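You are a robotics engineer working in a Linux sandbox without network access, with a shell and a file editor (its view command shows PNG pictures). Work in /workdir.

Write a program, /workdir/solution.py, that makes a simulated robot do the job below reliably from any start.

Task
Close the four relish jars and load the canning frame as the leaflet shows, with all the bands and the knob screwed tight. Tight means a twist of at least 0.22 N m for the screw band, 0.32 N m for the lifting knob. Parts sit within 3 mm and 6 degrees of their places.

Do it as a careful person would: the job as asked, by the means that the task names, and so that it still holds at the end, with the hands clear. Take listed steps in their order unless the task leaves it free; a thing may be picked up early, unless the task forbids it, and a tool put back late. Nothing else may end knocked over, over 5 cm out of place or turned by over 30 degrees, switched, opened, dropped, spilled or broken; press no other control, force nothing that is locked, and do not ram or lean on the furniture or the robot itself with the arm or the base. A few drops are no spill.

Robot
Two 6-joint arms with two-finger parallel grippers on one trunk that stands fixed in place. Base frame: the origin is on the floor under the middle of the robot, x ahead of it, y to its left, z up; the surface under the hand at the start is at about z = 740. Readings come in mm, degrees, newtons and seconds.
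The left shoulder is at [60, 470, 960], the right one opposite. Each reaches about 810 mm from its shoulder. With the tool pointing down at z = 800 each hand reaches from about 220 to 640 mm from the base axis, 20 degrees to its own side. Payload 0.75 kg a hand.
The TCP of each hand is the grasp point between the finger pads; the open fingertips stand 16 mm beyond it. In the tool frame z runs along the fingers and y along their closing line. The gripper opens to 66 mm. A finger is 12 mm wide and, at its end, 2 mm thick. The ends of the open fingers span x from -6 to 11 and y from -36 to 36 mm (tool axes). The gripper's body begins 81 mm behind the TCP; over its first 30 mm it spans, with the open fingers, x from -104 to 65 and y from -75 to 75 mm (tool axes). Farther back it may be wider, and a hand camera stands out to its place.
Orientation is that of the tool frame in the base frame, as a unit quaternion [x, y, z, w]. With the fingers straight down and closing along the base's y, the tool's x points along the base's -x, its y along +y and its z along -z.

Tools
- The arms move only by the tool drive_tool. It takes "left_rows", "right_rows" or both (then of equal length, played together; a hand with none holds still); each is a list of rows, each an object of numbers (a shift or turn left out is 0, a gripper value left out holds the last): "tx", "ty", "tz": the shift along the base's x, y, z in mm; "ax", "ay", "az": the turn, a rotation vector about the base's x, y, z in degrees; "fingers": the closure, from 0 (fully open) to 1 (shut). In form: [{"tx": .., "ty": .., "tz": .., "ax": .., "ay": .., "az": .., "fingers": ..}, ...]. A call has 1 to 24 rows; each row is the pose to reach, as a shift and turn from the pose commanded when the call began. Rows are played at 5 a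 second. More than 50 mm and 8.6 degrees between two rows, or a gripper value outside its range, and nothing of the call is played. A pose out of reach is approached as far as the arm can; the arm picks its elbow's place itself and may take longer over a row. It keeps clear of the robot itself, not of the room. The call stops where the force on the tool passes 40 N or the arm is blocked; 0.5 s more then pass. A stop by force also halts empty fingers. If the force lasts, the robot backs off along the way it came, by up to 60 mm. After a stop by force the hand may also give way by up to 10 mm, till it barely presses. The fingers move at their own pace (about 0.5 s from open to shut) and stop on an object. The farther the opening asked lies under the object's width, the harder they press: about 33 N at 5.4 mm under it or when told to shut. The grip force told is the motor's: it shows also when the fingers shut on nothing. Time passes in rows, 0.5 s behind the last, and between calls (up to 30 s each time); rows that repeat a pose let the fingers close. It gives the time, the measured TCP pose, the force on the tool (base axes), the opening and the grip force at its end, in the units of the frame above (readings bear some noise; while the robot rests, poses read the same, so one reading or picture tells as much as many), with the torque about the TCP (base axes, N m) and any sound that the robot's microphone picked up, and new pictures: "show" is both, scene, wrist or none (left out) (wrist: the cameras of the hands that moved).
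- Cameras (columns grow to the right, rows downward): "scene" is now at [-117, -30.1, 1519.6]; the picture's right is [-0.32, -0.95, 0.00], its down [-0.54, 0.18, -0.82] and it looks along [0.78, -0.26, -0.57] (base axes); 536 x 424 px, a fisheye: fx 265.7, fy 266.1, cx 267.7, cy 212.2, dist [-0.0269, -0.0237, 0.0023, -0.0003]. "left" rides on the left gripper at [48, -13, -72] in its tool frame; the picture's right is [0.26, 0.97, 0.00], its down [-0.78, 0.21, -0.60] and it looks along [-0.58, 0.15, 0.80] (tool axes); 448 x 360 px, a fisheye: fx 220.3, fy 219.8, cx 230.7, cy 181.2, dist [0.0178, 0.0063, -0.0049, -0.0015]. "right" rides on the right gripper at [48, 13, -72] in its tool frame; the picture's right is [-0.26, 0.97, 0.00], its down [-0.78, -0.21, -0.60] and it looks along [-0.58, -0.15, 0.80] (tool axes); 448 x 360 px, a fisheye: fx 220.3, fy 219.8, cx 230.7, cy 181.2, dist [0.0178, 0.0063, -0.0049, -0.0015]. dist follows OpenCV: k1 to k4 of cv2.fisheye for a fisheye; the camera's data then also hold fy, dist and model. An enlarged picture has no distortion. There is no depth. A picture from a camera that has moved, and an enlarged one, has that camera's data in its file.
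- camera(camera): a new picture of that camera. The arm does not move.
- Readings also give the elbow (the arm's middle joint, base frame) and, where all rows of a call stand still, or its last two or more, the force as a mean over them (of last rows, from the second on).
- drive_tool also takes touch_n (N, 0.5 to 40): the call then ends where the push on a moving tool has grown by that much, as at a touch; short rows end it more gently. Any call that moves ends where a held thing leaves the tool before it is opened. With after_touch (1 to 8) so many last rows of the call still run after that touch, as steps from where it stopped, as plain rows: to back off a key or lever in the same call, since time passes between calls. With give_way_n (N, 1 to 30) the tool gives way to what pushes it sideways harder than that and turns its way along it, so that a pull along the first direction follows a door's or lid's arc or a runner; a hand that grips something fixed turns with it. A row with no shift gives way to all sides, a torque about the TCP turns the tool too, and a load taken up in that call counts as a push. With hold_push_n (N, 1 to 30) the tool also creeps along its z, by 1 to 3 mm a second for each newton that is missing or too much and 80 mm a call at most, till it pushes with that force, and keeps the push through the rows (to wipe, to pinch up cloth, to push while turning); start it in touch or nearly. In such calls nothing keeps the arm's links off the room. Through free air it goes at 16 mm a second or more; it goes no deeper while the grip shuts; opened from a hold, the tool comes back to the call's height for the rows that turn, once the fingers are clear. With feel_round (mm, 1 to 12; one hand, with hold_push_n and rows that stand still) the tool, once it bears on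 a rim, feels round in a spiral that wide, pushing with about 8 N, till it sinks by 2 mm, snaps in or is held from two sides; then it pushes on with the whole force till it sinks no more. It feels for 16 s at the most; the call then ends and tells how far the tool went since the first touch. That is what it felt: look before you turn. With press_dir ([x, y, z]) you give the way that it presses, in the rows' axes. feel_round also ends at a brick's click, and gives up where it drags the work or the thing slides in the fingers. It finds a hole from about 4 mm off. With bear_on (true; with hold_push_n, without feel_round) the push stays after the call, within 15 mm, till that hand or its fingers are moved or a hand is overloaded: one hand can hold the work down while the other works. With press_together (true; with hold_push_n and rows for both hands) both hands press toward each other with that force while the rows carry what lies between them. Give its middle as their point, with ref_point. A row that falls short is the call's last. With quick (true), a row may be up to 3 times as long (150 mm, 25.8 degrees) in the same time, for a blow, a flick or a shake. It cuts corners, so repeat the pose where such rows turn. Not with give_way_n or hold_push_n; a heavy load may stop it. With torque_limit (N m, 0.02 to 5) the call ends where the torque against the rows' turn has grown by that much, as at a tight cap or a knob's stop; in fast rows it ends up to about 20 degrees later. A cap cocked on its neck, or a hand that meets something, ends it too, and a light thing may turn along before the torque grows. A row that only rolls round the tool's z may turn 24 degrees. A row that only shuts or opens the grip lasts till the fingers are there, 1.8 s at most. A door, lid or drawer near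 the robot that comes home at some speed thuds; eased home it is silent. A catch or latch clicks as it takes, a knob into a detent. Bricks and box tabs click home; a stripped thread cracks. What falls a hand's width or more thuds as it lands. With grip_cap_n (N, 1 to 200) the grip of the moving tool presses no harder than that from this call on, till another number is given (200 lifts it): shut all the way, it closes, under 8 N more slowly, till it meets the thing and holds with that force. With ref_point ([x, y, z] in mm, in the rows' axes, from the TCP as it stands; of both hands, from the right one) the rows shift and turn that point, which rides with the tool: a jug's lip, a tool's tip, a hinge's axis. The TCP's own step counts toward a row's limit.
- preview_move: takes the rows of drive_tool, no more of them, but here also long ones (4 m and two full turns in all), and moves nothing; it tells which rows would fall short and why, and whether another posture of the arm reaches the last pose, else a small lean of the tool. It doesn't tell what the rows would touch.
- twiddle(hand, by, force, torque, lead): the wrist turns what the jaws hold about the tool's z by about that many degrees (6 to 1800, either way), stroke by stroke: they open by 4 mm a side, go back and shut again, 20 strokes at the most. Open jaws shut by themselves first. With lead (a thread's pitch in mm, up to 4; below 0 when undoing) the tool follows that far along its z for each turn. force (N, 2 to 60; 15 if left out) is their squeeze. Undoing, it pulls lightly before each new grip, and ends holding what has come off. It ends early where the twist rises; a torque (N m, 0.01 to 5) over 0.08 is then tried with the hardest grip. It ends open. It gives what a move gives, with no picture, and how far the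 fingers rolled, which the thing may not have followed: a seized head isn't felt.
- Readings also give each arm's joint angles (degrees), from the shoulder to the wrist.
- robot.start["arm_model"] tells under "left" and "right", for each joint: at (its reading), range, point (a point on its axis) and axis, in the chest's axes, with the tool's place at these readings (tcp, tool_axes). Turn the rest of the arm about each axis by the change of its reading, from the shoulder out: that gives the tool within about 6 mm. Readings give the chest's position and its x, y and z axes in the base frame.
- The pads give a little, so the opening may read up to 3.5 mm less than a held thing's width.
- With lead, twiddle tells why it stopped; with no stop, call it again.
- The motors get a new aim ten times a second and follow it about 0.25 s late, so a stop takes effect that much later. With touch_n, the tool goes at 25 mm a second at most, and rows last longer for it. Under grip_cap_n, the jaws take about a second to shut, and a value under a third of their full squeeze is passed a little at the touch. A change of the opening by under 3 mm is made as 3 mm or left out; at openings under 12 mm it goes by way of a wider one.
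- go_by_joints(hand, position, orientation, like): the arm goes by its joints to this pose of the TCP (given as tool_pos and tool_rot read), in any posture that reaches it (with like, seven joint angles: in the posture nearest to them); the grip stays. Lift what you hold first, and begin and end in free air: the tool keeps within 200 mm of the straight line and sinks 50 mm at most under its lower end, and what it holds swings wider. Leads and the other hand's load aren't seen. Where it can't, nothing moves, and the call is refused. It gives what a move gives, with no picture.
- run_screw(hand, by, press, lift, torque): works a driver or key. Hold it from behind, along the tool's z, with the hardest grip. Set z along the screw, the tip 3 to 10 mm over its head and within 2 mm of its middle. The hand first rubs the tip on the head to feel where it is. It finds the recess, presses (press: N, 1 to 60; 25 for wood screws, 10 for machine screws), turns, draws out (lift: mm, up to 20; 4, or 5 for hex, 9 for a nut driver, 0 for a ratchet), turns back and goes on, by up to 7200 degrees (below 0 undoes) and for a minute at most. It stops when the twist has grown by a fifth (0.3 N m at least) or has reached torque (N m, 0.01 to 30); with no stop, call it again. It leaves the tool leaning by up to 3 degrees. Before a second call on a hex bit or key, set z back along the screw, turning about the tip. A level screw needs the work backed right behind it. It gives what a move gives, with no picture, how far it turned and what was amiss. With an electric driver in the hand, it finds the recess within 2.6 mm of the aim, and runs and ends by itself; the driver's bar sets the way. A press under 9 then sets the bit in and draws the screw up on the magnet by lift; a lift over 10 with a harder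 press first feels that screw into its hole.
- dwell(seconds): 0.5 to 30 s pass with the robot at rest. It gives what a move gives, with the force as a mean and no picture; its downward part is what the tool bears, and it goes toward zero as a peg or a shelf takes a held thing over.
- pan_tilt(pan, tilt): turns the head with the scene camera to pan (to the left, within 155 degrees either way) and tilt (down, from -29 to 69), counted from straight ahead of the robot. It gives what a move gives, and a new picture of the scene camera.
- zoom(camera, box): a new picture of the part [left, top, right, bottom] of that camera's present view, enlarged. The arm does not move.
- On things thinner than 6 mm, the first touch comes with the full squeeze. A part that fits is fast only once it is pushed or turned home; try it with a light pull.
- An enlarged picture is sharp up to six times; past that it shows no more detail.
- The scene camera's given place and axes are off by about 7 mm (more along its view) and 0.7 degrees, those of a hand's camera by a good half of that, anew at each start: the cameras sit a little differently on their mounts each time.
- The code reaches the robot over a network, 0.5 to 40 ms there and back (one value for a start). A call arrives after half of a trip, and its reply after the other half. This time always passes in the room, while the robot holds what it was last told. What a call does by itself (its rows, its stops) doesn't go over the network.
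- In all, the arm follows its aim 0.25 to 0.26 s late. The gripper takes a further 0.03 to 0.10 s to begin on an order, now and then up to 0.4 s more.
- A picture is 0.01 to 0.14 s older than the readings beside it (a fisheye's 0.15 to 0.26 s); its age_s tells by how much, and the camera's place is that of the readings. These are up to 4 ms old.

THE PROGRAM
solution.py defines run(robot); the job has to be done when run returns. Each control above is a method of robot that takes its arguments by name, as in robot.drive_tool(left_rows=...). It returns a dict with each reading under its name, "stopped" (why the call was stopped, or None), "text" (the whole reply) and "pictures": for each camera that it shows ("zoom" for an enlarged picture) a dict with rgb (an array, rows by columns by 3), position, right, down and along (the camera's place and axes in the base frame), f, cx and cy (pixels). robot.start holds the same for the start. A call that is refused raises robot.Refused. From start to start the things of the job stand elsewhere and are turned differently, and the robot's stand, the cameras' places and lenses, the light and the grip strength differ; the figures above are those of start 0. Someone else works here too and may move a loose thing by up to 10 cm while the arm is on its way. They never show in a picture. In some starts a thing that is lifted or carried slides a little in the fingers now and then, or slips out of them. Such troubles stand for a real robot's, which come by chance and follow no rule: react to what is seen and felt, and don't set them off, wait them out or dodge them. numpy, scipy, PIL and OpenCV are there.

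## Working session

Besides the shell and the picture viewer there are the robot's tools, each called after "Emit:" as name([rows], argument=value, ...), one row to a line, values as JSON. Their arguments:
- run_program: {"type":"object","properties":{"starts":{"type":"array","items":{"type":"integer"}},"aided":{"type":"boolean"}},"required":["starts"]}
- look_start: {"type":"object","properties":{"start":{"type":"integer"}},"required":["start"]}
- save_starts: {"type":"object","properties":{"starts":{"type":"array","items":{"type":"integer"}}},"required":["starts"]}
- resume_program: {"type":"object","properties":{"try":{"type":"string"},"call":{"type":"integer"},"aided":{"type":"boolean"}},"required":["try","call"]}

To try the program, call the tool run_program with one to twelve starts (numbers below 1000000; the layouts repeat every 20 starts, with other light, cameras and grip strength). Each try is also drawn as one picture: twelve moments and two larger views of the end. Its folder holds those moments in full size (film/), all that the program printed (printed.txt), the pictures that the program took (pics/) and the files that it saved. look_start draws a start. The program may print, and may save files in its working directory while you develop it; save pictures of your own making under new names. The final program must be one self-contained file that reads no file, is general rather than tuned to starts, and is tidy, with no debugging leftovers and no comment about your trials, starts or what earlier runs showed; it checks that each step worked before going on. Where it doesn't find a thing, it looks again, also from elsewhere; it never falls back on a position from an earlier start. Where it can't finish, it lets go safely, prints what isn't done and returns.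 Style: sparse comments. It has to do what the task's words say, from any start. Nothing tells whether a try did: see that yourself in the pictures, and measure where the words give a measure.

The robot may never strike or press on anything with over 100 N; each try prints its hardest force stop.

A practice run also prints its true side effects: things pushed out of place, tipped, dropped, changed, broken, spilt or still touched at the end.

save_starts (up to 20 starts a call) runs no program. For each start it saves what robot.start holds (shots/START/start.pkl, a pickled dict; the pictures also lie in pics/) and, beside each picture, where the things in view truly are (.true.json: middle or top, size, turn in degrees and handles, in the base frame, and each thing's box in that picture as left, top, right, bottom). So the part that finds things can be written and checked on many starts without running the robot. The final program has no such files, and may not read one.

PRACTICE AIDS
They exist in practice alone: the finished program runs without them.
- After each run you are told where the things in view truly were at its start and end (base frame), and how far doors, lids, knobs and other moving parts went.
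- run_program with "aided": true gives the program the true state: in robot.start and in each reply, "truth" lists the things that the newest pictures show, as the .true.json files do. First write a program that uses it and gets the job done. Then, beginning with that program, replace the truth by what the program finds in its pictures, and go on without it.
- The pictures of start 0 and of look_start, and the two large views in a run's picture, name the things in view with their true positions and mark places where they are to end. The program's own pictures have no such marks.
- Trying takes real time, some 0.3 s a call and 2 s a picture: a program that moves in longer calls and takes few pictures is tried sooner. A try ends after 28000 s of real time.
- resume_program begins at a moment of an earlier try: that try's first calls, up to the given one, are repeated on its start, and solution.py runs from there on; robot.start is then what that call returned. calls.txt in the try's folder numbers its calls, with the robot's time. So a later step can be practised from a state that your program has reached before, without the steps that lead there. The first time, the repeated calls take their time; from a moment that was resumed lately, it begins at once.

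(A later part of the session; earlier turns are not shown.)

```bash
cd /workdir; ls; wc -l src/*.py dev/*.py; cat mk.sh
```

```text
__pycache__
dbg.py
dev
last.sh
mk.sh
pics
runs
shots
solution.py
src
start0
tmp
   94 src/a_geom.py
  190 src/b_shapes.py
  214 src/c_vision.py
  231 src/d_arm.py
  137 src/e_bench.py
   16 dev/an8.py
   38 dev/an8b.py
   31 dev/an8c.py
   18 dev/an8d.py
   15 dev/an8e.py
  170 dev/devlib.py
   32 dev/dims.py
   12 dev/dump.py
   35 dev/e1.py
   23 dev/e10.py
   11 dev/e11.py
   22 dev/e12.py
   12 dev/e13.py
    6 dev/e14.py
   28 dev/e15.py
   23 dev/e16.py
   19 dev/e17.py
   19 dev/e18.py
   17 dev/e19.py
   36 dev/e2.py
   17 dev/e20.py
   33 dev/e3.py
   34 dev/e4.py
   39 dev/e5.py
    3 dev/e6.py
   14 dev/e7.py
   15 dev/e8.py
   18 dev/e9.py
   22 dev/kin0.py
   64 dev/lib0.py
    3 dev/load.py
   10 dev/mont.py
   13 dev/plot.py
   22 dev/stats.py
   29 dev/util.py
 1785 total
#!/bin/bash
# mk.sh EXPERIMENT [checkpoint.pkl]
cd /workdir
cat src/[a-f]_*.py dev/devlib.py > solution.py
if [ -n "$2" ]; then echo "BLOB='$(base64 -w0 $2)'" >> solution.py; python -c "import pickle;print('call',pickle.load(open('$2','rb'))['n'])"; fi
cat dev/$1.py >> solution.py
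python -m py_compile solution.py
```

```bash
cd /workdir; cat src/a_geom.py src/b_shapes.py src/c_vision.py
```

```text
from functools import lru_cache

import cv2
import numpy as np
from scipy.optimize import least_squares
from scipy.spatial.transform import Rotation

TABLE = 740.0
UP = np.array([0.0, 0.0, 1.0])


# ---------------------------------------------------------------- geometry

def rot(vector):
    return Rotation.from_rotvec(np.radians(vector)).as_matrix()


def rotvec(R):
    return np.degrees(Rotation.from_matrix(R).as_rotvec())


def frame(p=(0, 0, 0), R=None):
    T = np.eye(4)
    T[:3, 3] = p
    if R is not None:
        T[:3, :3] = R
    return T


def standing(x, y, z=TABLE, yaw=0.0):
    return frame((x, y, z), rot((0, 0, yaw)))


def inv(T):
    return frame(-T[:3, :3].T @ T[:3, 3], T[:3, :3].T)


def apply(T, P):
    return np.asarray(P, float) @ T[:3, :3].T + T[:3, 3]


def unit(v):
    return v / np.maximum(np.linalg.norm(v, axis=-1, keepdims=True), 1e-9)


def norm(v):
    return float(np.linalg.norm(v))


def nudged(T, step):
    """The frame shifted (mm) and turned about its origin (degrees), in outer axes."""
    return frame(T[:3, 3] + step[:3], rot(step[3:]) @ T[:3, :3])


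def offset(T, origin):
    return np.r_[T[:3, 3] - origin[:3, 3], rotvec(T[:3, :3] @ origin[:3, :3].T)]


def yaw_of(T):
    return float(np.degrees(np.arctan2(T[1, 0] - T[0, 1], T[0, 0] + T[1, 1])))


def lean_of(T):
    return float(np.degrees(np.arccos(np.clip(T[2, 2], -1, 1))))


def wrap(angle, period=360.0):
    return (angle + period / 2) % period - period / 2


def bearing(v):
    return float(np.degrees(np.arctan2(v[1], v[0])))


def heading(angle):
    return np.array([np.cos(np.radians(angle)), np.sin(np.radians(angle)), 0.0])



def line(start, end, shift, turn):
    """Poses from just after start up to end, in steps no longer than these."""
    way = offset(end, start)
    n = int(max(1, np.ceil(norm(way[:3]) / shift), np.ceil(norm(way[3:]) / turn)))
    return [nudged(start, way * k / n) for k in range(1, n + 1)]


def pointing(facing, lean=0.0, roll=0.0):
    """The tool's axes: fingers down, leaning toward that bearing, and rolled about themselves."""
    return rot((0, 0, facing)) @ rot((0, 180 - lean, 0)) @ rot((0, 0, roll))


def camera_pose(picture):
    axes = np.array([picture["right"], picture["down"], picture["along"]]).T
    return frame(picture["position"], Rotation.from_matrix(axes).as_matrix())

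# ---------------------------------------------------------------- the parts' shapes

GROUND, METAL, BLUE, GLASS, YELLOW, RED, WHITE, GOLD, BLACK, SHADE = range(10)
COLOURS = np.array([(1, 1, 1), (1.2, 1.1, 1.08), (.35, .48, .8), (1.12, 1.25, 1.18), (1.35, 1.1, .3),
                    (1.35, .45, .35), (1.9, 1.8, 1.7), (1.15, .88, .35), (.33, .3, .3), (.5, .5, .48)])


def circle(r, z, x=0.0, y=0.0, n=72):
    a = (np.arange(n) + .5) * 2 * np.pi / n
    c, s = np.cos(a), np.sin(a)
    return np.c_[x + r * c, y + r * s, np.full(n, z)], np.c_[-s, c, 0 * a]


def segment(a, b, n):
    a, b = np.array(a, float), np.array(b, float)
    return a + np.outer((np.arange(n) + .5) / n, b - a), np.tile(unit(b - a), (n, 1))


def flanks(eye, r, z0, z1, n):
    """The two outlines of an upright cylinder as seen from the eye."""
    spread = np.degrees(np.arccos(min(1.0, r / max(norm(eye[:2]), 1e-6))))
    sides = [r * heading(bearing(eye) + s * spread) for s in (-1, 1)]
    return [segment(p + z0 * UP, p + z1 * UP, n) for p in sides]


def fourfold(curves):
    turns = [rot((0, 0, 90 * k)).T for k in range(4)]
    return [(P @ R, D @ R) for R in turns for P, D in curves]


class Shape:
    """Edges and materials of a part; its origin is the middle of its underside."""
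    GRAIN = 0.2

    def __init__(self, radius, height, sections, curves, cylinders=(), solid=None):
        self.radius, self.height, self.cylinders, self.solid = radius, height, cylinders, solid
        self.curves = curves
        self.grid = np.zeros((int(height / self.GRAIN) + 3, int(radius / self.GRAIN) + 3), np.uint8)
        for material, outline in sections:
            if len(outline) == 4 and np.isscalar(outline[0]):
                r0, r1, z0, z1 = outline
                outline = [(r0, z0), (r1, z0), (r1, z1), (r0, z1)]
            corners = np.round((np.array(outline) / self.GRAIN + (0, 1)) * 16).astype(np.int32)
            cv2.fillPoly(self.grid, [corners], material, shift=4)

    def edges(self, eye):
        curves = self.curves + [c for wall in self.cylinders for c in flanks(eye, *wall)]
        return np.vstack([c[0] for c in curves]), np.vstack([c[1] for c in curves])

    def material(self, P):
        rows = np.clip(P[..., 2] / self.GRAIN + 1.5, 0, self.grid.shape[0] - 1).astype(int)
        cols = np.minimum(np.hypot(P[..., 0], P[..., 1]) / self.GRAIN + .5, self.grid.shape[1] - 1).astype(int)
        found = self.grid[rows, cols]
        if self.solid:
            found = np.maximum(found, self.solid(P[..., 0], np.abs(P[..., 1]), P[..., 2]))
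        return found



def square(half, z):
    return fourfold([segment((half, -half, z), (half, half, z), 24)])


def base_solid(x, y, z):
    out = np.maximum(np.abs(x), y)
    return BLUE * ((out < 85) & (z > 0) & (z < 14) & ((z < 4) | (out > 82)))


def plate_solid(x, y, z):
    return METAL * ((np.maximum(np.abs(x), y) < 81) & (z > 28.5) & (z < 30) & (np.hypot(x, y) > 4.6)
                    & (np.hypot(np.abs(x) - PITCH, y - PITCH) > 28.8))


def cross_solid(x, y, z):
    return METAL * ((np.maximum(np.abs(x), y) < 84.2) & (np.minimum(np.abs(x), y) < 8) & (z > 0) & (z < 1.5)
                    & (np.hypot(x, y) > 4.8))


def finger_shape(gap):
    """Both fingers, with the origin between their tips."""
    tip = np.array([(-2, 0, 0), (8.5, 0, 0), (8.5, .1, 0), (-2, .1, 0)])
    root = np.array([(-13.5, 2.9, -36), (19.1, 2.9, -36), (16.2, 13.9, -36), (-13.5, 13.9, -36)])

    def solid(x, y, z):
        t = -z / 36
        across = (y - gap / 2 - 2.9 * t) / (.1 + 10.9 * np.maximum(t, 0))
        return BLACK * ((t > 0) & (t < 1.6) & (across > 0) & (across < 1) & (x > -2 - 11.5 * t)
                        & (x < 8.5 + (10.6 - 2.9 * across) * t))

    curves = []
    for mirror in ((1, 1, 1), (1, -1, 1)):
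        a, b = ((P + (0, gap / 2, 0)) * mirror for P in (tip, root))
        curves += [segment(a[k], b[k], 20) for k in range(4)] + [segment(a[k], a[k + 1], 6) for k in (0, 2)]
    return Shape(80, 1, [], curves, solid=solid)


PITCH = 41.0
SHAPES = {
    "base": Shape(121, 118, [(METAL, (0, 4.1, 4, 116))],
                  square(85, 0) + square(85, 14) + fourfold([segment((85, 85, 0), (85, 85, 14), 3)])
                  + [circle(4.1, 116, n=16)], [(4.1, 10, 106, 24)], base_solid),
    "plate": Shape(115, 50, [(METAL, (4.6, 9.9, 30, 50)), (SHADE, (0, 4.6, 30, 48))],
                   square(81, 28.5) + square(81, 30) + [circle(r, 49.7, n=30) for r in (4.6, 9.9)]
                   + fourfold([circle(28.8, z, PITCH, PITCH, 36) for z in (28.5, 30)]),
                   [(9.9, 30, 50, 6)], plate_solid),
    "jar": Shape(29, 75, [(GLASS, [(0, 0), (28.2, 0), (28.2, 54.3), (23.7, 65), (23.7, 71.4), (19.3, 71.4),
                                   (19.3, 75), (17.05, 75), (17.05, 50), (0, 50)]),
                          (YELLOW, (27.2, 28.2, 4, 52.5)), (SHADE, (17.05, 17.65, 66.2, 74.4)),
                          (YELLOW, (0, 17.75, 40, 66.2))],
                 [circle(*c) for c in ((28.2, 4), (28.2, 52.5), (28.2, 54.3), (23.7, 71.4), (17.05, 74.4),
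                                       (16.9, 66.2), (19.3, 74.4))], [(28.2, 6, 52.5, 14), (23.7, 65, 71.4, 3)]),
    "ring": Shape(24, 4, [(RED, (19.7, 23.6, 0, 4))], [circle(r, z) for r in (19.7, 23.6) for z in (.4, 3.6)]),
    "lid": Shape(24, 12, [(WHITE, [(0, 0), (16, 0), (16, 8), (23.4, 8), (23.4, 11.5), (22.7, 12), (0, 12)])],
                 [circle(23.4, 8), circle(23.4, 11.5)], [(23.4, 8, 11.5, 2)]),
    "band": Shape(28, 19, [(GOLD, [(24, 0), (26.8, 0), (26.8, 18.4), (26.3, 19), (17.85, 19), (17.85, 16.5),
                                   (24, 16.5)]), (SHADE, (0, 23.8, 0, .5))],
                  [circle(*c) for c in ((26.8, .2), (26.8, 18.4), (17.85, 18.6), (17.85, 16.5))],
                  [(26.8, 0, 18.4, 8)]),
    "cross": Shape(90, 18, [(METAL, (4.8, 11, 0, 18)), (SHADE, (0, 4.8, 0, 16))],
                   fourfold([segment((14, y, z), (84.2, y, z), 14) for y in (-8, 8) for z in (0, 1.5)]
                            + [segment((84.2, -8, z), (84.2, 8, z), 4) for z in (0, 1.5)])
                   + [circle(r, 17.7, n=30) for r in (4.8, 11)], [(11, 1.5, 18, 6)], cross_solid),
    "knob": Shape(20, 24, [(BLACK, [(0, 0), (9.5, 0), (9.5, 12), (18.2, 12), (18.2, 19.5), (14.8, 24), (0, 24)])],
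                  [circle(9.5, 0, n=40), circle(18.2, 12), circle(18.2, 19.5), circle(14.8, 24)],
                  [(18.2, 12, 19.5, 5), (9.5, 0, 12, 4)]),
}


# ---------------------------------------------------------------- keeping clear

class Bulk:
    """The room a thing takes: upright tubes (r0, r1, z0, z1) and boxes (half x, half y, z0, z1)."""

    def __init__(self, tubes=(), boxes=()):
        self.tubes, self.boxes = tubes, boxes
        self.radius = max([t[1] for t in tubes] + [np.hypot(*b[:2]) for b in boxes])
        rims = [circle(r, z, n=int(r) + 6)[0] for _, r, *heights in tubes for z in heights]
        slabs = [lattice((-x, -y, z0), (x, y, z1), 12) for x, y, z0, z1 in boxes if x < 100 and y < 100]
        self.points = np.vstack(rims + slabs + [np.zeros((1, 3))])

    def distance(self, P):
        r, x, y, z = np.hypot(P[:, 0], P[:, 1]), np.abs(P[:, 0]), np.abs(P[:, 1]), P[:, 2]
        gaps = [(np.maximum(r - r1, r0 - r if r0 else -r1), np.maximum(z0 - z, z - z1)) for r0, r1, z0, z1 in self.tubes]
        gaps += [(x - hx, y - hy, np.maximum(z0 - z, z - z1)) for hx, hy, z0, z1 in self.boxes]
        return min(float(np.min(np.linalg.norm(np.maximum(g, 0), axis=0) + np.minimum(np.max(g, 0), 0))) for g in gaps)


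def lattice(low, high, step):
    ticks = [np.linspace(a, b, int(np.ceil((b - a) / step)) + 1) for a, b in zip(low, high)]
    return np.stack(np.meshgrid(*ticks), -1).reshape(-1, 3)


@lru_cache(maxsize=None)
def hand_points(opening):
    """Points on the fingers, the camera and the gripper's body, in the tool's frame."""
    depth = (-81, -45, -20, 16)
    fingers = []
    for z in np.linspace(-81, 16, 21):
        x0, x1, y0, y1 = (np.interp(z, depth, v) for v in ((-32, -28, -14, -2.5), (32, 29, 19, 9), (3, 3, 2.5, 0),
                                                           (36, 23, 14, 1.5)))
        fingers.append(lattice((x0, y0, z), (x1, y1, z), 8) + (0, opening / 2, 0))
    fingers = np.vstack(fingers)
    return np.vstack([fingers, fingers * (1, -1, 1), lattice((32, -32, -81), (66, 32, -62), 10),
                      lattice((-104, -75, -81), (65, 75, -81), 11), lattice((-110, -75, -130), (65, 75, -105), 30)])


BULKS = {
    "base": Bulk([(0, 4.1, 0, 118)], [(85, 85, 0, 14)]),
    "plate": Bulk([(0, 9.9, 30, 50)], [(81, 81, 0, 30)]),
    "jar": Bulk([(0, 28.2, 0, 57), (0, 23.7, 57, 75)]),
    "ring": Bulk([(19.7, 23.6, 0, 4)]),
    "lid": Bulk([(0, 16.5, 0, 8), (0, 23.4, 8, 12)]),
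    "band": Bulk([(0, 26.8, 0, 19)]),
    "cross": Bulk([(0, 11, 0, 18)], [(84.2, 8, 0, 2), (8, 84.2, 0, 2)]),
    "knob": Bulk([(0, 9.5, 0, 12), (0, 18.2, 12, 24)]),
    "rail": Bulk([], [(4, 152, 0, 8)]),
    "leaflet": Bulk([], [(100, 235, 0, 400)]),
    "wall": Bulk([], [(100, 1500, 0, 900)]),
}


def clearance(P, parts, enough=40.0):
    """How far these points stay from the parts, up to a distance that is enough."""
    low, high = P[:, :2].min(0), P[:, :2].max(0)
    for part in parts:
        bulk, middle = BULKS[part.kind], part.at[:2]
        if norm(np.clip(middle, low, high) - middle) < bulk.radius + enough + 20:
            enough = min(enough, bulk.distance(apply(inv(part.pose), P)))
    return enough

# ---------------------------------------------------------------- fitting shapes to pictures

class Part:
    def __init__(self, kind, pose, shape=None):
        self.kind, self.pose = kind, pose
        self.shape = shape or SHAPES.get(kind)

    @property
    def at(self):
        return self.pose[:3, 3]


class View:
    """A picture, scaled so that the table is neutral grey, and the camera's pose."""

    def __init__(self, picture, grey=None):
        self.rgb = cv2.GaussianBlur(picture["rgb"].astype(np.float32), (0, 0), .7)
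        if grey is not None:
            self.rgb /= np.float32(grey)
        self.size = np.array(self.rgb.shape[1::-1])
        self.focal = np.array([picture["f"], picture.get("fy", picture["f"])])
        self.centre = np.array([picture["cx"], picture["cy"]])
        self.dist = picture.get("dist")
        self.pose = camera_pose(picture)
        self.clear = cv2.erode((picture["rgb"].max(2) > 6).astype(np.uint8), np.ones((5, 5), np.uint8),
                               borderValue=0)

    @property
    def eye(self):
        return self.pose[:3, 3]

    def pixels(self, P):
        P = (P - self.eye) @ self.pose[:3, :3]
        if self.dist is None:
            scale = 1 / np.maximum(P[..., 2], 1e-3)
        else:
            r = np.maximum(np.hypot(P[..., 0], P[..., 1]), 1e-6)
            t = np.minimum(np.arctan2(r, P[..., 2]), 1.5)
            scale = t * np.polyval(np.r_[self.dist[::-1], 1], t * t) / r
        return P[..., :2] * scale[..., None] * self.focal + self.centre

    def box(self, point, radius):
        half = int(np.clip(radius / norm(point - self.eye) * self.focal[0], 30, 150))
        middle = np.clip(self.pixels(np.array(point, float)), half, self.size - half).astype(int)
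        return [*(middle - half).tolist(), *(middle + half).tolist()]

    def sample(self, uv, image=None):
        uv = np.clip(uv, -9, 9999).astype(np.float32)
        return cv2.remap(self.rgb if image is None else image, uv[..., 0], uv[..., 1], cv2.INTER_LINEAR)

    def faces(self, part):
        r, h = part.shape.radius * .7, part.shape.height
        P = apply(part.pose, [(0, 0, 0), (0, 0, h), (r, 0, h), (-r, 0, h), (0, r, h), (0, -r, h)])
        return bool(self.shows(self.pixels(P)[None]).any())

    def hide(self, corners):
        """Leaves out what lies behind the hull of these points."""
        t = np.linspace(0, 1, 7)[:, None, None, None]
        uv = self.pixels((corners[:, None] * t + corners * (1 - t)).reshape(-1, 3))
        cv2.fillConvexPoly(self.clear, cv2.convexHull(np.clip(uv, -3000, 3000).astype(np.int32)), 0)

    def shows(self, uv):
        return self.sample(uv.reshape(-1, uv.shape[-2], 2), self.clear).reshape(uv.shape[:-1]) > 0


def first_hits(eye, P, parts):
    """Material, owner and depth beyond P of what the rays from the eye through P meet."""
    depths = np.r_[np.arange(-110, -14, 1.5), np.arange(-14, 14, .5), np.arange(14, 90, 1.5)]
    rays = unit(P - eye)
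    material, owner, depth = np.zeros(len(P), int), np.full(len(P), -1), np.full(len(P), 1e3)
    for k, part in enumerate(parts):
        shape = part.shape
        to_middle = apply(part.pose, (0, 0, shape.height / 2)) - P
        reach = np.hypot(shape.radius, shape.height / 2)
        near = np.flatnonzero((np.linalg.norm(np.cross(to_middle, rays), axis=1) < reach)
                              & (np.abs(np.sum(to_middle * rays, 1)) < reach + 110))
        if not len(near):
            continue
        start, way = apply(inv(part.pose), P[near]), rays[near] @ part.pose[:3, :3]
        met = shape.material(start[:, None] + way[:, None] * depths[:, None])
        first = (met > 0).argmax(1)
        met = met[np.arange(len(near)), first]
        nearer = (met > 0) & (depths[first] < depth[near])
        i = near[nearer]
        material[i], owner[i], depth[i] = met[nearer], k, depths[first][nearer]
    return material, owner, depth


class Outline:
    """The edge points of a part that a view should show, and the colour step at each."""

    def __init__(self, view, part, others=()):
        self.view, self.part = view, part
        parts = [part] + [p for p in others if p is not part]
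        local, along = part.shape.edges(apply(inv(part.pose), view.eye))
        self.index = np.flatnonzero(view.shows(view.pixels(apply(part.pose, local))[None])[0])
        local, along = local[self.index], along[self.index]
        P = apply(part.pose, local)
        side = unit(np.cross(P - view.eye, along @ part.pose[:3, :3].T))
        (m0, o0, d0), (m1, o1, d1) = (first_hits(view.eye, P + s * .4 * side, parts) for s in (1, -1))
        keep = (np.where(d0 < d1, o0, o1) == 0) & (np.minimum(d0, d1) < 4) & (np.maximum(d0, d1) > -1) & (m0 != m1)
        step = (COLOURS[m0] - COLOURS[m1])[keep]
        hue = step - step.mean(1, keepdims=True)
        tinted = np.linalg.norm(hue, axis=1) > .25
        step[tinted] = hue[tinted] + .15 * (step - hue)[tinted]
        self.cue = unit(step)
        self.either_way = (np.maximum(m0, m1)[keep] <= GLASS) & (m0[keep] != BLUE) & (m1[keep] != BLUE)
        self.cue[self.either_way] = 3 ** -.5
        self.index, self.local = self.index[keep], local[keep]
        self.along, self.side = along[keep], side[keep] @ part.pose[:3, :3]

    def __len__(self):
        return len(self.local)

    def project(self):
        pose, view = self.part.pose, self.view
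        P = apply(pose, self.local)
        uv = view.pixels(P)
        slope = np.stack([view.pixels(P + .1 * e) - uv for e in np.eye(3)], 2) * 10
        tangent = unit(np.einsum("nij,nj->ni", slope, self.along @ pose[:3, :3].T))
        normal = tangent[:, ::-1] * (1, -1)
        gain = np.einsum("ni,nij->nj", normal, slope)
        sign = np.sign(np.sum(gain * (self.side @ pose[:3, :3].T), 1))[:, None]
        return P, uv, normal * sign, gain * sign

    def strength(self, ahead, behind):
        rise = np.sum((ahead - behind) * self.cue[:, None], 2) / ((ahead + behind).mean(2) / 2 + .25)
        return np.where(self.either_way[:, None], np.abs(rise), rise)

    def measure(self, span):
        """For each point, how many pixels off its edge lies, and how distinct it is."""
        P, uv, normal, gain = self.project()
        steps = np.arange(-span - 2, span + 3.)
        spots = uv[:, None] + normal[:, None] * steps[:, None]
        colours, shown = self.view.sample(spots), self.view.shows(spots)
        rise = np.sum((colours[:, 2:] - colours[:, :-2]) * self.cue[:, None], 2)
        rise /= colours.mean((1, 2))[:, None] + .25
        rise = np.where(self.either_way[:, None], np.abs(rise), rise) * shown[:, 1:-1]
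        peak = (rise[:, 1:-1] >= rise[:, :-2]) & (rise[:, 1:-1] > rise[:, 2:])
        best = (rise[:, 1:-1] * peak * np.exp(-.5 * (steps[2:-2] / span) ** 2)).argmax(1)
        n = np.arange(len(P))
        a, b, c = (rise[n, best + k] for k in range(3))
        off = steps[best + 2] + np.clip(.5 * (c - a) / np.maximum(2 * b - a - c, 1e-6), -.5, .5)
        return P, gain, off, np.clip(b * peak[n, best] / .08 - .25, 0, 1)

    def support(self):
        """The share of the points that lie on an edge of the right kind."""
        if len(self) < 8:
            return 0.0
        _, _, off, clarity = self.measure(4)
        return float(np.mean(clarity * (np.abs(off) < 1.5)))

    def scores(self, shifts, width):
        """Edge evidence for the part moved by each of the shifts."""
        P, _, normal, _ = self.project()
        uv = self.view.pixels(P[:, None] + shifts)
        image = cv2.GaussianBlur(self.view.rgb, (0, 0), .6 * width)
        ahead, behind = (self.view.sample(uv + s * width * normal[:, None], image) for s in (1, -1))
        return np.mean(np.tanh(self.strength(ahead, behind) / .25) * self.view.shows(uv), 0)


def square_grid(half, step):
    ticks = np.arange(-half, half + step / 2, step)
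    x, y = np.meshgrid(ticks, ticks)
    return np.c_[x.ravel(), y.ravel(), np.zeros(x.size)]


def seek(view, part, others, half):
    """The level shift, up to half either way, that lays the part best on the picture."""
    outline = Outline(view, part, others)
    if len(outline) < 8:
        return np.zeros(3), 0.0
    step = max(1.0, half / 14)
    shifts = square_grid(half, step)
    width = max(1.5, step * view.focal[0] / norm(part.at - view.eye))
    scores = outline.scores(shifts, width)
    return shifts[scores.argmax()], float(scores.max())


def fit(views, loose, others=(), spans=(8, 6, 4, 3, 2, 2)):
    """Moves parts and views till the parts' edges lie on the pictures' edges.

    loose maps each to its prior: a pose and the spread of its six coordinates.
    Returns the outlines and the covariance that is left."""
    column = {thing: slice(6 * k, 6 * k + 6) for k, thing in enumerate(loose)}
    stiffness = np.concatenate([1 / np.square(np.array(spread, float)) for _, spread in loose.values()])
    parts = [p for p in loose if isinstance(p, Part)]
    scene = parts + [p for p in others if p not in loose]
    outlines, hessian = [], np.diag(stiffness)
    for turn, span in enumerate(spans):
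        if turn in (0, len(spans) // 2):
            outlines = [Outline(v, p, scene) for v in views for p in parts if v.faces(p)]
            outlines = [o for o in outlines if len(o) > 5]
        if not outlines:
            break
        rows, offs, weights = [], [], []
        for o in outlines:
            P, gain, off, clarity = o.measure(span)
            row = np.zeros((len(P), len(stiffness)))
            row[:, column[o.part]] = np.c_[gain, np.radians(np.cross(P - o.part.at, gain))]
            if o.view in column:
                row[:, column[o.view]] = -np.c_[gain, np.radians(np.cross(P - o.view.eye, gain))]
            rows.append(row), offs.append(off), weights.append(clarity)
        A, off, clarity = np.vstack(rows), np.concatenate(offs), np.concatenate(weights)
        strayed = np.concatenate([offset(thing.pose, prior[0]) for thing, prior in loose.items()])
        step = np.zeros(len(stiffness))
        for scale in np.array([.8, .5, .35, .3]) * span:
            w = clarity / (1 + ((off - A @ step) / scale) ** 2) ** 2 / max(1.0, span / 3) ** 2
            hessian = A.T @ (A * w[:, None]) + np.diag(stiffness)
            step = np.linalg.solve(hessian, A.T @ (w * off) - stiffness * strayed)
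        for thing in loose:
            thing.pose = nudged(thing.pose, step[column[thing]])
    return outlines, np.linalg.inv(hessian)
```

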